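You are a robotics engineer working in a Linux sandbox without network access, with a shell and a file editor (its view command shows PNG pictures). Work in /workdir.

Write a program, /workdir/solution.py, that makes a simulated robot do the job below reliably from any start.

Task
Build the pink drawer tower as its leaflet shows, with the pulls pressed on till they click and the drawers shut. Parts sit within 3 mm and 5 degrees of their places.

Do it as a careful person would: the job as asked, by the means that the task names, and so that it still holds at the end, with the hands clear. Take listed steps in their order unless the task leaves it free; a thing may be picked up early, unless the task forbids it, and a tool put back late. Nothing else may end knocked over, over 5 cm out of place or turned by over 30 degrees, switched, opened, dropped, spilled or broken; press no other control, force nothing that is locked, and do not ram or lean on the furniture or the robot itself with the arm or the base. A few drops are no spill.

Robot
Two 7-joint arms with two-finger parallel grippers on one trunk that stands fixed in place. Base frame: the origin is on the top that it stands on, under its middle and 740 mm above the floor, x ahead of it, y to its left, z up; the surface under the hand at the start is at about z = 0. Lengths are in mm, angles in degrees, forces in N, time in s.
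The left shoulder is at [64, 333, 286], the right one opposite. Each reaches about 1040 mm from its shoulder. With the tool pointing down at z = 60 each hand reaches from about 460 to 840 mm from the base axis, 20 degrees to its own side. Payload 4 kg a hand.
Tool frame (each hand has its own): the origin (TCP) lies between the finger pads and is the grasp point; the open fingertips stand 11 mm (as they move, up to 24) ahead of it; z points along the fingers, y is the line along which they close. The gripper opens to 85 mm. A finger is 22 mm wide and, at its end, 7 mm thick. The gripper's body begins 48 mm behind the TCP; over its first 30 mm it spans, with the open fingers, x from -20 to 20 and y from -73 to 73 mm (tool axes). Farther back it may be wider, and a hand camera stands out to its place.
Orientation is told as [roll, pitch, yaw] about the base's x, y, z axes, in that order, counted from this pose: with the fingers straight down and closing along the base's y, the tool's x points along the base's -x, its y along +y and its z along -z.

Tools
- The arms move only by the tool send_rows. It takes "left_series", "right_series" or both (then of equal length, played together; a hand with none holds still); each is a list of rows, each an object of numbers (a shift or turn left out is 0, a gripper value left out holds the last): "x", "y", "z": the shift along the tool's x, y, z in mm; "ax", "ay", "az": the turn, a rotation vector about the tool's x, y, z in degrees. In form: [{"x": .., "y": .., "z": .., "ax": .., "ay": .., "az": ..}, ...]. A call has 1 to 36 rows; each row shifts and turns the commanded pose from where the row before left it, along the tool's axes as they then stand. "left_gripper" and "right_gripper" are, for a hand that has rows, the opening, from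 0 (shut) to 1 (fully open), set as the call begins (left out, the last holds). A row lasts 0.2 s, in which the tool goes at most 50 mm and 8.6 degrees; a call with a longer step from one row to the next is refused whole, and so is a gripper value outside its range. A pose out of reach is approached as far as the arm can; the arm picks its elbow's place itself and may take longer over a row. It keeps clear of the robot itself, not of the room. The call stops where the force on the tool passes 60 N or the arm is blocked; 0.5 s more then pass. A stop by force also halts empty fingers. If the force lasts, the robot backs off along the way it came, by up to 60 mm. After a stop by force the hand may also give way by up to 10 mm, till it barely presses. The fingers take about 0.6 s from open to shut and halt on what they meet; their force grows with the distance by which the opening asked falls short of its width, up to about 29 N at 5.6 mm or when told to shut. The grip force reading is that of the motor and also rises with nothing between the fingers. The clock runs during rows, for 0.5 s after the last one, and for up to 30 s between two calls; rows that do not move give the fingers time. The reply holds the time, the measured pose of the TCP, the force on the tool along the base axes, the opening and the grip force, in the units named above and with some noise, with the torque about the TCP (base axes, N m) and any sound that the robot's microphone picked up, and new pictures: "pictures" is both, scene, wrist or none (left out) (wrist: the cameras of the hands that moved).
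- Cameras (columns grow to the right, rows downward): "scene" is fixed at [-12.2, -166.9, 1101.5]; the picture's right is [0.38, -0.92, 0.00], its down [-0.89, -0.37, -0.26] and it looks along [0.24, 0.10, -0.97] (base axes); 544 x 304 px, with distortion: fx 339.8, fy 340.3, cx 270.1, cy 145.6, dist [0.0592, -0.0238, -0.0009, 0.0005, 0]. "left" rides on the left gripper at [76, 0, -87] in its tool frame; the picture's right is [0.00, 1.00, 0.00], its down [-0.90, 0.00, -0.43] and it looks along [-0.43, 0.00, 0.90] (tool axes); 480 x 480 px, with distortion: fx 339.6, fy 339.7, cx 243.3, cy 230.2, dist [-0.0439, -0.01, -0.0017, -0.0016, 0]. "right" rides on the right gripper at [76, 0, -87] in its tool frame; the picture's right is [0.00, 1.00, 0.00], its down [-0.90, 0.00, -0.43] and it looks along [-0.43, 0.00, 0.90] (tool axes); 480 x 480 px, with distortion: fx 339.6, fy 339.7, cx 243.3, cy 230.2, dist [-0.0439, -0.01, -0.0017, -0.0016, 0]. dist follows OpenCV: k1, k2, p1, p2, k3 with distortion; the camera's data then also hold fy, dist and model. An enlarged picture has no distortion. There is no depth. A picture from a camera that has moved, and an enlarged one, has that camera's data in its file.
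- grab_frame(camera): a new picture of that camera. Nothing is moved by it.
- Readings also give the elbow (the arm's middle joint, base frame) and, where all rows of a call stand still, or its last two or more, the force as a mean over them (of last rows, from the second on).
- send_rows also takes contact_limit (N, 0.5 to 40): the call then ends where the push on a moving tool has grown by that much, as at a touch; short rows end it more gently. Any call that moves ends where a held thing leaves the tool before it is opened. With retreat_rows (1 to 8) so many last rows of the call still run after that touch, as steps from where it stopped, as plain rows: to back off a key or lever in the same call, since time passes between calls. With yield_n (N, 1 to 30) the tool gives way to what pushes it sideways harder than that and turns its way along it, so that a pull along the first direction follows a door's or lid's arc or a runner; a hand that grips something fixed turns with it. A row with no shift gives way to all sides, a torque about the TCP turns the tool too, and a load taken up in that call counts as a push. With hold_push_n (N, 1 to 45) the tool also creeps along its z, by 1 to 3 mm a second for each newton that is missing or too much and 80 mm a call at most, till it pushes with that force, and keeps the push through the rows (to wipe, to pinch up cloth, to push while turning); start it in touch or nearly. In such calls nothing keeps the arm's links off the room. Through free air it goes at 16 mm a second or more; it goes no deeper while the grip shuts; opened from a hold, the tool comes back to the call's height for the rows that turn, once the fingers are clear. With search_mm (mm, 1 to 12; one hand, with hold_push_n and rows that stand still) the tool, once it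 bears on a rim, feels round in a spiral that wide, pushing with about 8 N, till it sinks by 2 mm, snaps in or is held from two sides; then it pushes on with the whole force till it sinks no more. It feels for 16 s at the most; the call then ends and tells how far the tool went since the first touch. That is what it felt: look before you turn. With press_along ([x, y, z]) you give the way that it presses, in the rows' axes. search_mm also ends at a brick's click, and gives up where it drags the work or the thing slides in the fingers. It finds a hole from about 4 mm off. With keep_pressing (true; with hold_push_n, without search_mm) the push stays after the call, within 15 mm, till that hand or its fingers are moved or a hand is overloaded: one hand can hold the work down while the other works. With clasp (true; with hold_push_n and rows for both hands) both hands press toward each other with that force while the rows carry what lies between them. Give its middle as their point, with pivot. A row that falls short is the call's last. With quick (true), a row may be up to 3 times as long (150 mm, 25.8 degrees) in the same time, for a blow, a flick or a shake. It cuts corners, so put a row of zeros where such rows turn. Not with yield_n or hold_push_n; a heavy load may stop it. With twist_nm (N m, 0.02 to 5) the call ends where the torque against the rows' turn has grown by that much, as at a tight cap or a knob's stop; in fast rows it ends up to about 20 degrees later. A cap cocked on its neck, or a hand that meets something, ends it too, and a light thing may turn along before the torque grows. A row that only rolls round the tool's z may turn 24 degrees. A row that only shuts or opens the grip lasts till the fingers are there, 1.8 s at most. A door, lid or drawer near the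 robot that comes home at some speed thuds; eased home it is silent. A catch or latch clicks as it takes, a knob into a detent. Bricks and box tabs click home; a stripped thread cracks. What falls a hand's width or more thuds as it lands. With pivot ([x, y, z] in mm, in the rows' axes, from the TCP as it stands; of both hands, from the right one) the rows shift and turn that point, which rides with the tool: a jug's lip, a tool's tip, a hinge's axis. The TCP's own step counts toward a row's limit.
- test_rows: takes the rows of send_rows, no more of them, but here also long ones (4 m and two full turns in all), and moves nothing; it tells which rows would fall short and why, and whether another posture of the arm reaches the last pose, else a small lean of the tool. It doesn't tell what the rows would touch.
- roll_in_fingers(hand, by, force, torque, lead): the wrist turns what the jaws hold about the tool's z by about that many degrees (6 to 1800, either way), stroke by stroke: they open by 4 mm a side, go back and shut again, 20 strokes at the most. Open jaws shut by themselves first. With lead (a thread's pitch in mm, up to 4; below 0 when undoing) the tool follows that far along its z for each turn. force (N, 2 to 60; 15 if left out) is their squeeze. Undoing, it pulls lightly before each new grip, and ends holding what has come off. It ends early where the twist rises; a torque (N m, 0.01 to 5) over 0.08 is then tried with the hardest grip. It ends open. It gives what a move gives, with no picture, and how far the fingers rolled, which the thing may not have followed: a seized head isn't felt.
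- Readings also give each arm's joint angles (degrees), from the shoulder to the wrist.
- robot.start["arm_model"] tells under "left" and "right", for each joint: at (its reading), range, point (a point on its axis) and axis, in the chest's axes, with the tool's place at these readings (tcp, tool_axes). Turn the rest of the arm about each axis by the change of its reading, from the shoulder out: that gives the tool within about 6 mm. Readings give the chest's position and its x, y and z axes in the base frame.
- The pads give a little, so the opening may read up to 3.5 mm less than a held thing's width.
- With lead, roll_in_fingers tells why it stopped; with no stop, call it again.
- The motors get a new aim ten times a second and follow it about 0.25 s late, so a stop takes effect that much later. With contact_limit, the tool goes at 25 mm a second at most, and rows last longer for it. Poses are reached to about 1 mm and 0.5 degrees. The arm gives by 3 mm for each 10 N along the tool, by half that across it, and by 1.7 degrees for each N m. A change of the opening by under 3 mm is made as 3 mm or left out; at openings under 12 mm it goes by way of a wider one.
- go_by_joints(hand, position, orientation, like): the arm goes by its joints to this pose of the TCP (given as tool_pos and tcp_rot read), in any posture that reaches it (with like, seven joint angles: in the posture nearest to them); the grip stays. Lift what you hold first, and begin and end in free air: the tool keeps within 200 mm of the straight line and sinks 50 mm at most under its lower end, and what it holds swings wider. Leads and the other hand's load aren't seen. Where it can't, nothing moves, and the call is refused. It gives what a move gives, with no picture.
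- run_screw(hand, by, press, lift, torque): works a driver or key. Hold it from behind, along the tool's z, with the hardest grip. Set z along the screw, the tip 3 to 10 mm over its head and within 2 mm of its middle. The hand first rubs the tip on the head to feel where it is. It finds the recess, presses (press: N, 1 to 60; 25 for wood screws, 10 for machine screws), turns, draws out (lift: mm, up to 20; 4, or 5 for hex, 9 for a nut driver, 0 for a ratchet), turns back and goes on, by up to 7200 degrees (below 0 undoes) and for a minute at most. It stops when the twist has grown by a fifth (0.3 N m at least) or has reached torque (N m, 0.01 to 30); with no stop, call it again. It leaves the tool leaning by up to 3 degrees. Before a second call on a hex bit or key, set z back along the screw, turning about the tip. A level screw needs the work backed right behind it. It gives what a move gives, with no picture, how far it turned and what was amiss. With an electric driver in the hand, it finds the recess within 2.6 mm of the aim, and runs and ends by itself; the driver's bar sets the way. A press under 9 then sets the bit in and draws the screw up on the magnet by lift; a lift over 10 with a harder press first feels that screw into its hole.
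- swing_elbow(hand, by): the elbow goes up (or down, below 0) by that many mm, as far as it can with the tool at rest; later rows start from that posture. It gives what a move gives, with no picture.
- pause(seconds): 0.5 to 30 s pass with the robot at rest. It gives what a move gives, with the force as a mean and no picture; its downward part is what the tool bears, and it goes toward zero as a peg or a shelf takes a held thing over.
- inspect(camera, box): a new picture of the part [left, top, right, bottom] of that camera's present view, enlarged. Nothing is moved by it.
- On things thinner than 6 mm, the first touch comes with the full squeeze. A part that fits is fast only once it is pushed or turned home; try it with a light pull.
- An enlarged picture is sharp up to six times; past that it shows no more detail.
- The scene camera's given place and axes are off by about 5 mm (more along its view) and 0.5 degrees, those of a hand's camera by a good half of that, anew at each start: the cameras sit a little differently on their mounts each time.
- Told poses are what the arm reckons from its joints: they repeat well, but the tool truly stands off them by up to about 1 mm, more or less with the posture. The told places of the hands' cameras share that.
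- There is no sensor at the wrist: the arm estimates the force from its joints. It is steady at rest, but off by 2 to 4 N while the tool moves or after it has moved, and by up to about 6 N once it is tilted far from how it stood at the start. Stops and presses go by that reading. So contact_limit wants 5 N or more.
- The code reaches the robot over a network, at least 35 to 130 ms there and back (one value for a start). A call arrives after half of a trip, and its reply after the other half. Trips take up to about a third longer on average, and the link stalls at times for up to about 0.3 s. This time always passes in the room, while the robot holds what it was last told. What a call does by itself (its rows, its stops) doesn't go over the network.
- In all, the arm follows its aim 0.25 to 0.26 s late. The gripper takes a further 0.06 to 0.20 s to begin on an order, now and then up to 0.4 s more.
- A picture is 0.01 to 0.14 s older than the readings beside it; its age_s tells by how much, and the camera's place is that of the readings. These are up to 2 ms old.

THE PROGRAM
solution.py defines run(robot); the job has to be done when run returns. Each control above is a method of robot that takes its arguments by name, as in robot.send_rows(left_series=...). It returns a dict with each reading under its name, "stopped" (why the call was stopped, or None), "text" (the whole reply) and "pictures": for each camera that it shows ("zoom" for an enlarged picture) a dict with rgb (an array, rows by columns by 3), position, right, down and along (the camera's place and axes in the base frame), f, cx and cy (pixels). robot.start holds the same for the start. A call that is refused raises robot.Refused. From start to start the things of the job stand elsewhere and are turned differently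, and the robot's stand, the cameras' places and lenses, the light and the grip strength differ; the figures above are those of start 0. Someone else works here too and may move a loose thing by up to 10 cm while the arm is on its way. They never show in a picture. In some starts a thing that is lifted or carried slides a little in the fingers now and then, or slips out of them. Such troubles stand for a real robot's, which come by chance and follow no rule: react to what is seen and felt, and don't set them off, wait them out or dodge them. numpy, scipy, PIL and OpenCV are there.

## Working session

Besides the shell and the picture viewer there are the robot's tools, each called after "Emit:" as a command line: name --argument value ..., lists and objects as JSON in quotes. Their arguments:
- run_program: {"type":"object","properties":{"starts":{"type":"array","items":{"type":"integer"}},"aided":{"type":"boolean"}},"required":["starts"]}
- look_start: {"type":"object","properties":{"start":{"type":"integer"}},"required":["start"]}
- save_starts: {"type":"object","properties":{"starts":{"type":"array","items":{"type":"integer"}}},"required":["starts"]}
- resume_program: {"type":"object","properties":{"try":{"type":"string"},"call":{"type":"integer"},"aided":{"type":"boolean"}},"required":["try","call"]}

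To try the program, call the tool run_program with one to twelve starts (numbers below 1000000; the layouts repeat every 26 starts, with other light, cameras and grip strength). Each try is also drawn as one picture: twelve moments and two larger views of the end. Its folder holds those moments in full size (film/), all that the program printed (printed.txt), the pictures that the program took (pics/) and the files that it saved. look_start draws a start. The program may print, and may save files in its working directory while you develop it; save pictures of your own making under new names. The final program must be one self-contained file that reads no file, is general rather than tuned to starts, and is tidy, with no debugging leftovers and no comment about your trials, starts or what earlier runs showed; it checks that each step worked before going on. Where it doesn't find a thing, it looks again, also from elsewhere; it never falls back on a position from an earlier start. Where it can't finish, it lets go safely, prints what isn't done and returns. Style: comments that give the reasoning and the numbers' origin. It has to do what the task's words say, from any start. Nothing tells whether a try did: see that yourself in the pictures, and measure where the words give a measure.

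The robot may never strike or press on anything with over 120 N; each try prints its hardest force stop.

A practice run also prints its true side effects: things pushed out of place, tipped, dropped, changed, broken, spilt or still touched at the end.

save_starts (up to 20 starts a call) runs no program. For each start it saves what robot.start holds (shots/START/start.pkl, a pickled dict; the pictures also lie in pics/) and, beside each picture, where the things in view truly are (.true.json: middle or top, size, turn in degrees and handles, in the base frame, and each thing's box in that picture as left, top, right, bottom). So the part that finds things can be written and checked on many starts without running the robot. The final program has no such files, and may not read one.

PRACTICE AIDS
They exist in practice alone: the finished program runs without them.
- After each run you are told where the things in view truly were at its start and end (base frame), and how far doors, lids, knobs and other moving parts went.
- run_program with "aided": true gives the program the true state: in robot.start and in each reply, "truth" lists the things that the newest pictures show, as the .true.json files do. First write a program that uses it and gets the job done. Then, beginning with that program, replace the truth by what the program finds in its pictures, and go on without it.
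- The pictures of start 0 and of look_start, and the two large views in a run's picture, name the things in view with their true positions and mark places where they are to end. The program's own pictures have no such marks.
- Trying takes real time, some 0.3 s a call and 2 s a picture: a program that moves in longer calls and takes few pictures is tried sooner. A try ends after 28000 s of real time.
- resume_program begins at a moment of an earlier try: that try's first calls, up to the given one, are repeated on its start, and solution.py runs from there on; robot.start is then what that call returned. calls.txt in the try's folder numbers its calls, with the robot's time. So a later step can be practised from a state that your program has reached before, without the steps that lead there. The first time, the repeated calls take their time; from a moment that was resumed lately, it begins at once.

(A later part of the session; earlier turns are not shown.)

Emit:
run_program --starts '[245,246,247,248,249,250]'

```text
start 245: the program ran to its end; ended at 1618 s after 716 calls; force stops 0; side effects: none; picture: runs/048_start245/film.png
truly, at the start (base frame, mm): tower base middle [253.0, -31.0, 9.0], turned -78.0 degrees; side wall middle [290.0, 60.0, 33.0], turned -90.0 degrees; side wall middle [290.0, 100.0, 33.0], turned -90.0 degrees; tower drawer middle [160.0, -195.0, 15.0], turned 80.0 degrees; drawer divider middle [412.0, -297.0, 17.0], turned -95.0 degrees; tower shelf middle [285.0, 357.0, 9.0], turned -179.0 degrees; side wall middle [290.0, 140.0, 33.0], turned -90.0 degrees; side wall middle [290.0, 180.0, 33.0], turned -90.0 degrees; tower drawer middle [282.0, -311.0, 15.0], turned -81.0 degrees; drawer divider middle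 [456.0, -301.0, 17.0], turned -95.0 degrees; tower shelf middle [535.0, 253.0, 9.0], turned 77.0 degrees; side wall middle [290.0, 220.0, 33.0], turned -90.0 degrees; side wall middle [290.0, 260.0, 33.0], turned -90.0 degrees; tower drawer middle [410.0, -186.0, 15.0], turned -99.0 degrees; drawer divider middle [500.0, -304.0, 17.0], turned -95.0 degrees; tower top middle [455.0, -9.0, 8.0], turned -31.0 degrees
truly, at the end (base frame, mm): tower base middle [254.0, -30.0, 9.0], turned -79.0 degrees; side wall middle [245.0, 14.0, 34.0], turned 101.0 degrees; side wall middle [263.0, -74.0, 34.0], turned 101.0 degrees; tower drawer middle [247.0, -32.0, 24.0], turned -79.0 degrees; tower shelf middle [254.0, -30.0, 52.0], turned -79.0 degrees; side wall middle [245.0, 14.0, 76.0], turned 101.0 degrees; side wall middle [263.0, -74.0, 76.0], turned 101.0 degrees; tower drawer middle [248.0, -30.0, 108.0], turned -79.0 degrees; tower shelf middle [254.0, -30.0, 94.0], turned -79.0 degrees; side wall middle [245.0, 14.0, 118.0], turned 101.0 degrees; side wall middle [263.0, -74.0, 118.0], turned 101.0 degrees; tower drawer middle [247.0, -31.0, 66.0], turned -79.0 degrees; tower top middle [254.0, -30.0, 135.0], turned -79.0 degrees; brush cup middle [276.0, -25.0, 156.0], turned -8.0 degrees; drawer pull middle [189.0, -43.0, 25.0], turned -79.0 degrees; drawer pull middle [189.0, -42.0, 67.0], turned -80.0 degrees
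The tower is built: all parts were seen in their seats, and the drawers are shut.

start 246: the program ran to its end; ended at 1705 s after 776 calls; force stops 0; side effects: none; picture: runs/048_start246/film.png
truly, at the start (base frame, mm): tower base middle [250.0, -63.0, 9.0], turned 84.0 degrees; side wall middle [229.0, 89.0, 33.0], turned -89.0 degrees; side wall middle [228.0, 129.0, 33.0], turned -89.0 degrees; tower drawer middle [295.0, -181.0, 15.0], turned -97.0 degrees; drawer divider middle [392.0, -330.0, 17.0], turned -84.0 degrees; tower shelf middle [428.0, 145.0, 9.0], turned 117.0 degrees; side wall middle [227.0, 169.0, 33.0], turned -89.0 degrees; side wall middle [226.0, 209.0, 33.0], turned -89.0 degrees; tower drawer middle [211.0, -316.0, 15.0], turned -96.0 degrees; drawer divider middle [435.0, -325.0, 17.0], turned -84.0 degrees; tower shelf middle [391.0, 349.0, 9.0], turned 86.0 degrees; side wall middle [225.0, 249.0, 33.0], turned -89.0 degrees; side wall middle [224.0, 289.0, 33.0], turned -89.0 degrees; tower drawer middle [451.0, -203.0, 15.0], turned 69.0 degrees; drawer divider middle [479.0, -321.0, 17.0], turned -84.0 degrees; tower top middle [413.0, -54.0, 8.0], turned -93.0 degrees
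truly, at the end (base frame, mm): tower base middle [249.0, -64.0, 9.0], turned 84.0 degrees; side wall middle [244.0, -109.0, 34.0], turned 84.0 degrees; side wall middle [254.0, -19.0, 34.0], turned -96.0 degrees; tower drawer middle [256.0, -65.0, 24.0], turned 84.0 degrees; tower shelf middle [249.0, -64.0, 52.0], turned 84.0 degrees; side wall middle [245.0, -108.0, 76.0], turned 84.0 degrees; side wall middle [254.0, -19.0, 76.0], turned -96.0 degrees; tower drawer middle [257.0, -64.0, 108.0], turned 84.0 degrees; tower shelf middle [250.0, -64.0, 94.0], turned 84.0 degrees; side wall middle [245.0, -108.0, 118.0], turned 84.0 degrees; side wall middle [254.0, -19.0, 118.0], turned -96.0 degrees; tower drawer middle [256.0, -64.0, 66.0], turned 84.0 degrees; tower top middle [250.0, -64.0, 135.0], turned 84.0 degrees; brush cup middle [228.0, -61.0, 156.0], turned 106.0 degrees; drawer pull middle [315.0, -70.0, 67.0], turned 84.0 degrees; drawer pull middle [315.0, -71.0, 25.0], turned 81.0 degrees
The tower is built: all parts were seen in their seats, and the drawers are shut.

start 247: the program ran to its end; ended at 2495 s after 1012 calls; force stops 0; side effects: none; picture: runs/048_start247/film.png
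truly, at the start (base frame, mm): tower base middle [291.0, -50.0, 9.0], turned -95.0 degrees; side wall middle [199.0, 46.0, 33.0], turned -94.0 degrees; side wall middle [202.0, 86.0, 33.0], turned -94.0 degrees; tower drawer middle [123.0, -81.0, 15.0], turned -103.0 degrees; drawer divider middle [400.0, -317.0, 17.0], turned -87.0 degrees; tower shelf middle [383.0, 88.0, 9.0], turned -81.0 degrees; side wall middle [204.0, 126.0, 33.0], turned -94.0 degrees; side wall middle [207.0, 166.0, 33.0], turned -94.0 degrees; tower drawer middle [159.0, -217.0, 15.0], turned -93.0 degrees; drawer divider middle [444.0, -315.0, 17.0], turned -87.0 degrees; tower shelf middle [537.0, 255.0, 9.0], turned 8.0 degrees; side wall middle [209.0, 206.0, 33.0], turned -94.0 degrees; side wall middle [211.0, 246.0, 33.0], turned -94.0 degrees; tower drawer middle [468.0, -189.0, 15.0], turned -96.0 degrees; drawer divider middle [488.0, -313.0, 17.0], turned -87.0 degrees; tower top middle [461.0, -69.0, 8.0], turned -84.0 degrees
truly, at the end (base frame, mm): tower base middle [292.0, -49.0, 9.0], turned -97.0 degrees; side wall middle [298.0, -4.0, 34.0], turned 83.0 degrees; side wall middle [286.0, -94.0, 34.0], turned 83.0 degrees; tower drawer middle [284.0, -48.0, 24.0], turned -98.0 degrees; tower shelf middle [292.0, -49.0, 52.0], turned -97.0 degrees; side wall middle [298.0, -4.0, 76.0], turned 83.0 degrees; side wall middle [287.0, -94.0, 76.0], turned 83.0 degrees; tower drawer middle [285.0, -48.0, 66.0], turned -97.0 degrees; tower shelf middle [293.0, -49.0, 94.0], turned -97.0 degrees; side wall middle [299.0, -4.0, 118.0], turned 83.0 degrees; side wall middle [287.0, -94.0, 118.0], turned -97.0 degrees; tower drawer middle [285.0, -49.0, 108.0], turned -98.0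 degrees; drawer divider middle [291.0, -49.0, 110.0], turned 82.0 degrees; tower top middle [415.0, 62.0, 8.0], turned 22.0 degrees; brush cup middle [286.0, -408.0, 24.0], turned -21.0 degrees; drawer pull middle [226.0, -41.0, 67.0], turned -97.0 degrees
Setback: the drawer has turned in the fingers, or does not rest where it should.
Setback: the wall does not sit right.
Setback: the fingers met something over the shelf.
Setback: a shelf is not where it was.
Setback: the wall slipped out of the fingers.
Setback: the wall slipped out of the fingers.
Setback: the top slipped out of the fingers.
Setback: the fingers met something over the top.
Setback: the top lies otherwise than planned for.
Setback: the fingers met something over the top.
Setback: the fingers met something over the top.
Setback: the top lies otherwise than planned for.
Setback: the top lies otherwise than planned for.
Setback: the top lies otherwise than planned for.
Setback: the top lies otherwise than planned for.
Setback: the top lies otherwise than planned for.
Setback: the fingers met something over the top.
Setback: the fingers met something over the top.
Setback: the fingers met something over the top.
Setback: the fingers met something over the top.
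Setback: the top lies otherwise than planned for.
Setback: the fingers met something over the top.
Setback: the top lies otherwise than planned for.
Setback: the top lies otherwise than planned for.
Setback: the top lies otherwise than planned for.
Setback: the fingers met something over the top.
Given up, for the fingers met something over the top. Not done: top (step 18), cup (step 19), shutting the drawers.

start 248: the program ran to its end; ended at 1590 s after 723 calls; force stops 0; side effects: none; picture: runs/048_start248/film.png
truly, at the start (base frame, mm): tower base middle [333.0, -55.0, 9.0], turned -156.0 degrees; side wall middle [284.0, 90.0, 33.0], turned -94.0 degrees; side wall middle [287.0, 130.0, 33.0], turned -94.0 degrees; tower drawer middle [148.0, -152.0, 15.0], turned -33.0 degrees; drawer divider middle [411.0, -324.0, 17.0], turned -90.0 degrees; tower shelf middle [444.0, 114.0, 9.0], turned 158.0 degrees; side wall middle [289.0, 170.0, 33.0], turned -94.0 degrees; side wall middle [292.0, 210.0, 33.0], turned -94.0 degrees; tower drawer middle [232.0, -311.0, 15.0], turned 69.0 degrees; drawer divider middle [455.0, -324.0, 17.0], turned -90.0 degrees; tower shelf middle [458.0, 309.0, 9.0], turned 50.0 degrees; side wall middle [295.0, 250.0, 33.0], turned -94.0 degrees; side wall middle [297.0, 290.0, 33.0], turned -94.0 degrees; tower drawer middle [386.0, -206.0, 15.0], turned -89.0 degrees; drawer divider middle [499.0, -324.0, 17.0], turned -90.0 degrees; tower top middle [480.0, -52.0, 8.0], turned -90.0 degrees
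truly, at the end (base frame, mm): tower base middle [334.0, -55.0, 9.0], turned -155.0 degrees; side wall middle [293.0, -74.0, 34.0], turned 24.0 degrees; tower shelf middle [334.0, -55.0, 52.0], turned -156.0 degrees; side wall middle [293.0, -74.0, 76.0], turned 24.0 degrees; tower shelf middle [334.0, -56.0, 94.0], turned -156.0 degrees; side wall middle [375.0, -37.0, 118.0], turned 24.0 degrees; side wall middle [293.0, -74.0, 118.0], turned 24.0 degrees; tower top middle [334.0, -55.0, 135.0], turned -156.0 degrees; brush cup middle [343.0, -75.0, 156.0], turned 90.0 degrees; drawer pull middle [308.0, 5.0, 109.0], turned -156.0 degrees; drawer pull middle [307.0, 6.0, 67.0], turned -156.0 degrees
The tower is built: all parts were seen in their seats, and the drawers are shut.

start 249: the program ran to its end; ended at 1712 s after 716 calls; force stops 0; side effects: none; picture: runs/048_start249/film.png
truly, at the start (base frame, mm): tower base middle [346.0, 5.0, 9.0], turned -90.0 degrees; side wall middle [287.0, 140.0, 33.0], turned -80.0 degrees; side wall middle [279.0, 179.0, 33.0], turned -80.0 degrees; tower drawer middle [184.0, -95.0, 15.0], turned 150.0 degrees; drawer divider middle [411.0, -274.0, 17.0], turned -90.0 degrees; tower shelf middle [447.0, 169.0, 9.0], turned -87.0 degrees; side wall middle [272.0, 219.0, 33.0], turned -80.0 degrees; side wall middle [265.0, 258.0, 33.0], turned -80.0 degrees; tower drawer middle [243.0, -250.0, 15.0], turned -92.0 degrees; drawer divider middle [455.0, -274.0, 17.0], turned -90.0 degrees; tower shelf middle [547.0, 314.0, 9.0], turned 168.0 degrees; side wall middle [258.0, 297.0, 33.0], turned -80.0 degrees; side wall middle [251.0, 337.0, 33.0], turned -80.0 degrees; tower drawer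 middle [435.0, -150.0, 15.0], turned 2.0 degrees; drawer divider middle [499.0, -274.0, 17.0], turned -90.0 degrees; tower top middle [480.0, -2.0, 8.0], turned -90.0 degrees
truly, at the end (base frame, mm): tower base middle [347.0, 5.0, 9.0], turned -90.0 degrees; side wall middle [348.0, 51.0, 34.0], turned 90.0 degrees; side wall middle [348.0, -39.0, 34.0], turned 90.0 degrees; tower drawer middle [341.0, 6.0, 24.0], turned -90.0 degrees; tower shelf middle [348.0, 6.0, 52.0], turned -90.0 degrees; side wall middle [348.0, 51.0, 76.0], turned 90.0 degrees; side wall middle [348.0, -39.0, 76.0], turned 90.0 degrees; tower drawer middle [341.0, 6.0, 108.0], turned -90.0 degrees; tower shelf middle [348.0, 5.0, 94.0], turned -90.0 degrees; side wall middle [348.0, 51.0, 118.0], turned 90.0 degrees; side wall middle [349.0, -39.0, 118.0], turned 90.0 degrees; tower drawer middle [341.0, 6.0, 66.0], turned -90.0 degrees; drawer divider middle [347.0, 7.0, 110.0], turned 91.0 degrees; tower top middle [348.0, 6.0, 135.0], turned -90.0 degrees; brush cup middle [371.0, 6.0, 156.0], turned 172.0 degrees; drawer pull middle [282.0, 6.0, 109.0], turned -90.0 degrees
Setback: the drawer slipped out of the fingers.
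Setback: the left arm was stopped: stopped in row 1 (left hand): the held thing left the tool; the commanded pose is now the measured one.
Setback: the shelf slipped out of the fingers.
The tower is built: all parts were seen in their seats, and the drawers are shut.

start 250: the program ran to its end; ended at 1722 s after 761 calls; force stops 0; side effects: none; picture: runs/048_start250/film.png
truly, at the start (base frame, mm): tower base middle [296.0, -38.0, 9.0], turned -70.0 degrees; side wall middle [319.0, 93.0, 33.0], turned -85.0 degrees; side wall middle [315.0, 133.0, 33.0], turned -85.0 degrees; tower drawer middle [225.0, -190.0, 15.0], turned -117.0 degrees; drawer divider middle [402.0, -334.0, 17.0], turned -88.0 degrees; tower shelf middle [460.0, 94.0, 9.0], turned -95.0 degrees; side wall middle [311.0, 173.0, 33.0], turned -85.0 degrees; side wall middle [308.0, 212.0, 33.0], turned -85.0 degrees; tower drawer middle [205.0, -315.0, 15.0], turned -84.0 degrees; drawer divider middle [446.0, -332.0, 17.0], turned -88.0 degrees; tower shelf middle [522.0, 309.0, 9.0], turned -21.0 degrees; side wall middle [304.0, 252.0, 33.0], turned -85.0 degrees; side wall middle [301.0, 292.0, 33.0], turned -85.0 degrees; tower drawer middle [444.0, -211.0, 15.0], turned -99.0 degrees; drawer divider middle [490.0, -331.0, 17.0], turned -88.0 degrees; tower top middle [452.0, -82.0, 8.0], turned 88.0 degrees
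truly, at the end (base frame, mm): tower base middle [297.0, -38.0, 9.0], turned -70.0 degrees; side wall middle [282.0, 5.0, 34.0], turned 110.0 degrees; side wall middle [312.0, -80.0, 34.0], turned -70.0 degrees; tower drawer middle [291.0, -40.0, 24.0], turned -70.0 degrees; tower shelf middle [297.0, -37.0, 52.0], turned -70.0 degrees; side wall middle [282.0, 5.0, 76.0], turned 110.0 degrees; side wall middle [313.0, -80.0, 76.0], turned 110.0 degrees; tower drawer middle [291.0, -39.0, 66.0], turned -70.0 degrees; tower shelf middle [297.0, -37.0, 94.0], turned -70.0 degrees; side wall middle [282.0, 5.0, 118.0], turned 110.0 degrees; side wall middle [312.0, -79.0, 118.0], turned 110.0 degrees; tower drawer middle [291.0, -38.0, 108.0], turned -70.0 degrees; tower top middle [297.0, -37.0, 135.0], turned -70.0 degrees; brush cup middle [318.0, -29.0, 156.0], turned -81.0 degrees; drawer pull middle [235.0, -59.0, 109.0], turned -70.0 degrees; drawer pull middle [235.0, -61.0, 25.0], turned -71.0 degrees
Setback: the shelf slipped out of the fingers.
The tower is built: all parts were seen in their seats, and the drawers are shut.
```

```bash
cd /workdir; ls runs/048_start247; ls runs/048_start247/film; ls runs/048_start247/pics | tail -40; tail -n 150 runs/048_start247/calls.txt | cut -c1-160 | head -60
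```

```text
calls.txt
film
film.png
pics
printed.txt
solution.py
00_0s.png
01_44s.png
02_115s.png
03_231s.png
04_413s.png
05_572s.png
06_909s.png
07_1180s.png
08_1451s.png
09_1792s.png
10_2094s.png
11_2495s.png
915_right.json
915_right.png
919_zoom.json
919_zoom.png
932_right.json
932_right.png
934_right.json
934_right.png
936_zoom.json
936_zoom.png
940_zoom.json
940_zoom.png
943_zoom.json
943_zoom.png
951_right.json
951_right.png
953_right.json
953_right.png
955_right.json
955_right.png
958_zoom.json
958_zoom.png
967_zoom.json
967_zoom.png
979_left.json
979_left.png
981_left.json
981_left.png
983_left.json
983_left.png
985_left.json
985_left.png
988_zoom.json
988_zoom.png
990_zoom.json
990_zoom.png
993_zoom.json
993_zoom.png
999_zoom.json
999_zoom.png
863 2043.3 s send_rows
864 2044.3 s send_rows
865 2045.3 s send_rows
866 2046.3 s send_rows
867 2047.3 s send_rows
868 2049.1 s send_rows
869 2050.8 s send_rows
870 2052.2 s send_rows
871 2053.0 s send_rows
872 2056.4 s send_rows
873 2058.2 s send_rows
874 2058.3 s grab_frame
875 2063.6 s send_rows
876 2063.7 s grab_frame
877 2084.2 s send_rows
878 2084.3 s inspect
879 2088.7 s send_rows
880 2093.6 s send_rows
881 2093.7 s inspect
882 2121.2 s send_rows
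883 2126.0 s send_rows
884 2126.2 s inspect
885 2129.9 s send_rows
886 2131.1 s send_rows
887 2132.2 s send_rows
888 2134.2 s send_rows
889 2135.4 s send_rows
890 2142.0 s send_rows
891 2147.2 s send_rows
892 2147.3 s grab_frame
893 2153.6 s send_rows
894 2153.7 s grab_frame
895 2157.2 s send_rows
896 2157.3 s grab_frame
897 2165.1 s send_rows
898 2170.0 s send_rows
899 2170.1 s inspect
900 2173.8 s send_rows
901 2174.8 s send_rows
902 2175.8 s send_rows
903 2176.8 s send_rows
904 2178.8 s send_rows
905 2180.0 s send_rows
906 2186.5 s send_rows
907 2192.0 s send_rows
908 2192.1 s inspect
909 2195.7 s send_rows
910 2197.1 s send_rows
911 2198.1 s send_rows
912 2199.1 s send_rows
913 2200.1 s send_rows
914 2201.4 s send_rows
915 2203.4 s send_rows
916 2204.6 s send_rows
917 2212.3 s send_rows
918 2216.9 s send_rows
919 2217.0 s grab_frame
920 2221.8 s send_rows
921 2222.0 s grab_frame
922 2227.6 s send_rows
```

View /workdir/runs/048_start247/film.png

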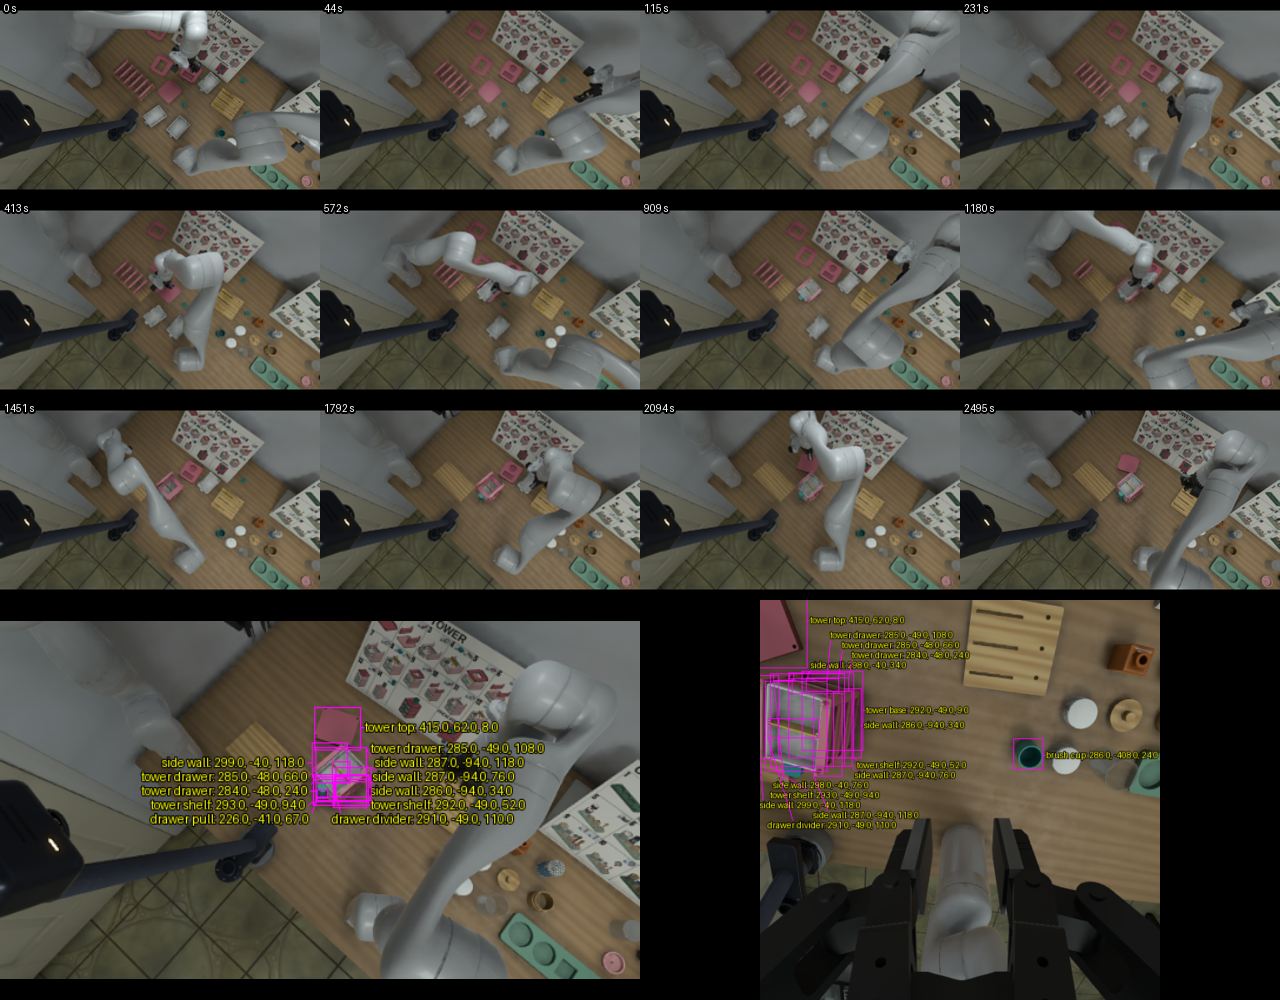

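```bash
cd /workdir; python3 - <<'E'
from PIL import Image
import glob,os
fs=sorted(glob.glob('runs/048_start247/pics/*_zoom.png'),key=lambda f:int(os.path.basename(f).split('_')[0]))
sel=[f for f in fs if int(os.path.basename(f).split('_')[0])>=640]
print([os.path.basename(f) for f in sel])
pick=sel[::max(1,len(sel)//12)][:12]
print([os.path.basename(f) for f in pick])
M=Image.new('RGB',(4*300,3*300))
for i,f in enumerate(pick):
    M.paste(Image.open(f).convert('RGB').resize((300,300)),((i%4)*300,(i//4)*300))
M.save('tmp/m247.png')
E
for s in 047_start239 047_start240 047_start241 047_start242 047_start243 047_start244 048_start245 048_start246 048_start248 048_start249 048_start250; do echo "== $s"; sort runs/$s/printed.txt | uniq -c | cut -c1-170; done; echo == 247; sort runs/048_start247/printed.txt | uniq -c | cut -c1-170; md5sum solution.py runs/048_start250/solution.py runs/047_start239/solution.py
```

```text
['645_zoom.png', '660_zoom.png', '675_zoom.png', '677_zoom.png', '680_zoom.png', '700_zoom.png', '702_zoom.png', '706_zoom.png', '725_zoom.png', '727_zoom.png', '732_zoom.png', '756_zoom.png', '758_zoom.png', '761_zoom.png', '779_zoom.png', '827_zoom.png', '840_zoom.png', '850_zoom.png', '852_zoom.png', '857_zoom.png', '866_zoom.png', '868_zoom.png', '877_zoom.png', '882_zoom.png', '886_zoom.png', '896_zoom.png', '897_zoom.png', '898_zoom.png', '907_zoom.png', '919_zoom.png', '936_zoom.png', '940_zoom.png', '943_zoom.png', '958_zoom.png', '967_zoom.png', '988_zoom.png', '990_zoom.png', '993_zoom.png', '999_zoom.png', '1006_zoom.png', '1014_zoom.png', '1025_zoom.png', '1039_zoom.png', '1050_zoom.png', '1068_zoom.png']
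['645_zoom.png', '677_zoom.png', '702_zoom.png', '727_zoom.png', '758_zoom.png', '827_zoom.png', '852_zoom.png', '868_zoom.png', '886_zoom.png', '898_zoom.png', '936_zoom.png', '958_zoom.png']
== 047_start239
      1 The tower is built: all parts were seen in their seats, and the drawers are shut.
== 047_start240
      1 Setback: the divider slipped out of the fingers.
      1 Setback: the pull slipped out of the fingers.
      1 Setback: the right arm was stopped: stopped in row 1 (right hand): the held thing left the tool; the commanded pose is now the measured one.
      1 Setback: the shelf slipped out of the fingers.
      1 The tower is built: all parts were seen in their seats, and the drawers are shut.
== 047_start241
      1 Setback: the drawer lies otherwise than planned for.
      1 The tower is built: all parts were seen in their seats, and the drawers are shut.
== 047_start242
      1 Setback: the cup slipped out of the fingers.
      1 Setback: the shelf slipped out of the fingers.
      1 Setback: the top slipped out of the fingers.
      1 The tower is built: all parts were seen in their seats, and the drawers are shut.
== 047_start243
      6 Setback: the cup lies otherwise than planned for.
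      2 Setback: the cup slipped out of the fingers.
      2 Setback: the pull slipped out of the fingers.
      1 The tower is built: all parts were seen in their seats, and the drawers are shut.
== 047_start244
      1 The tower is built: all parts were seen in their seats, and the drawers are shut.
== 048_start245
      1 The tower is built: all parts were seen in their seats, and the drawers are shut.
== 048_start246
      1 The tower is built: all parts were seen in their seats, and the drawers are shut.
== 048_start248
      1 The tower is built: all parts were seen in their seats, and the drawers are shut.
== 048_start249
      1 Setback: the drawer slipped out of the fingers.
      1 Setback: the left arm was stopped: stopped in row 1 (left hand): the held thing left the tool; the commanded pose is now the measured one.
      1 Setback: the shelf slipped out of the fingers.
      1 The tower is built: all parts were seen in their seats, and the drawers are shut.
== 048_start250
      1 Setback: the shelf slipped out of the fingers.
      1 The tower is built: all parts were seen in their seats, and the drawers are shut.
== 247
      1 Given up, for the fingers met something over the top. Not done: top (step 18), cup (step 19), shutting the drawers.
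      1 Setback: a shelf is not where it was.
      1 Setback: the drawer has turned in the fingers, or does not rest where it should.
      1 Setback: the fingers met something over the shelf.
      9 Setback: the fingers met something over the top.
     10 Setback: the top lies otherwise than planned for.
      1 Setback: the top slipped out of the fingers.
      1 Setback: the wall does not sit right.
      2 Setback: the wall slipped out of the fingers.
6146d213718d29e206e9ed4f4e0558e5  solution.py
6146d213718d29e206e9ed4f4e0558e5  runs/048_start250/solution.py
6146d213718d29e206e9ed4f4e0558e5  runs/047_start239/solution.py
```

View /workdir/tmp/m247.png

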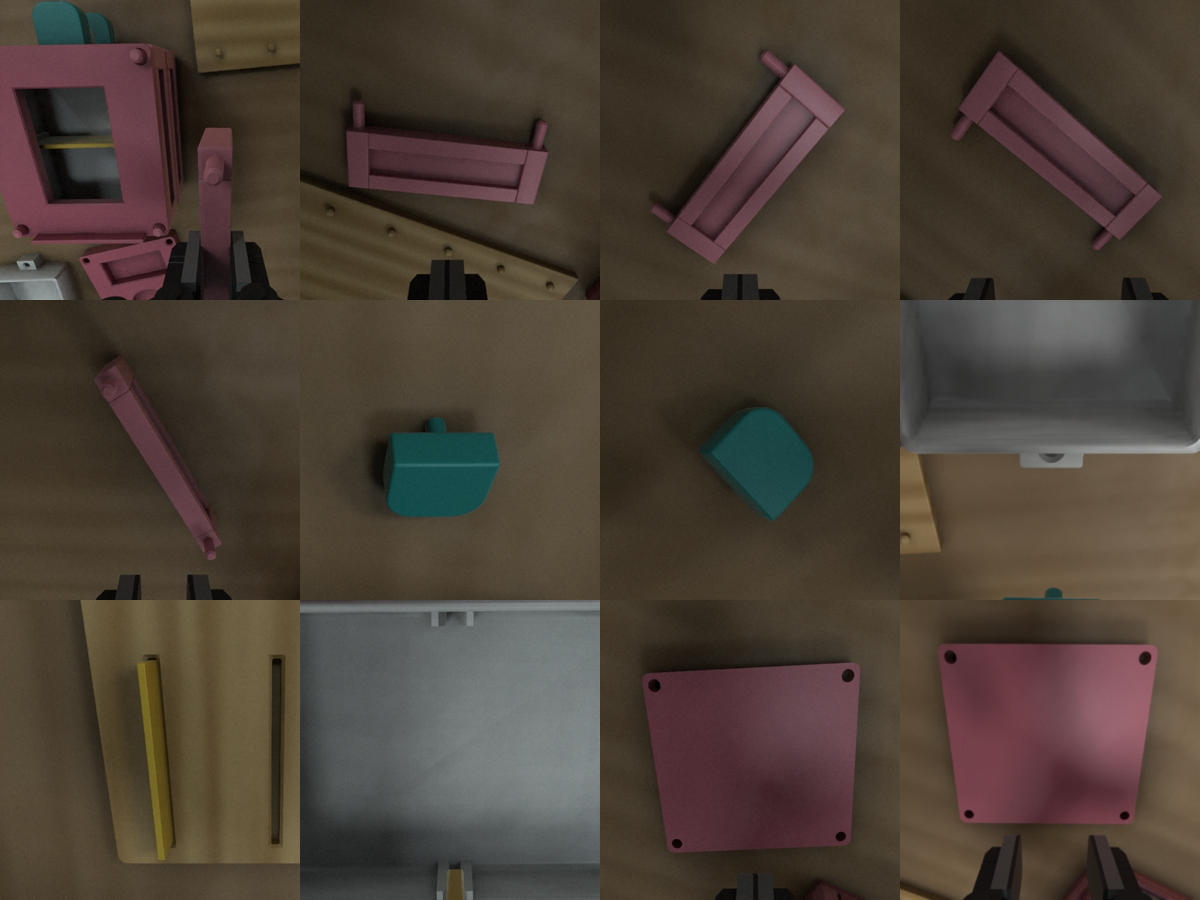

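View /workdir/runs/048_start248/film.png

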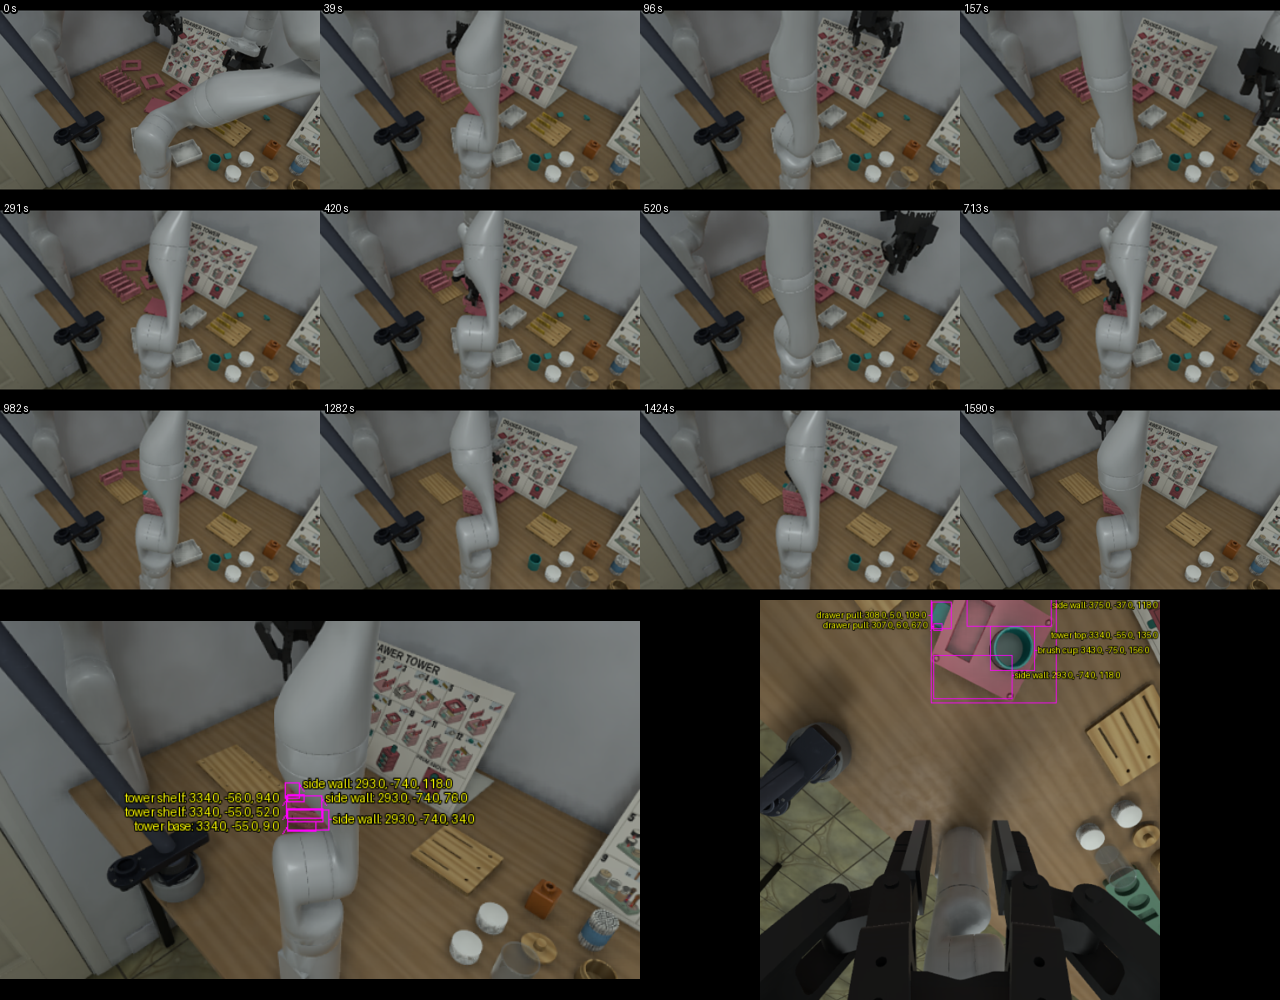

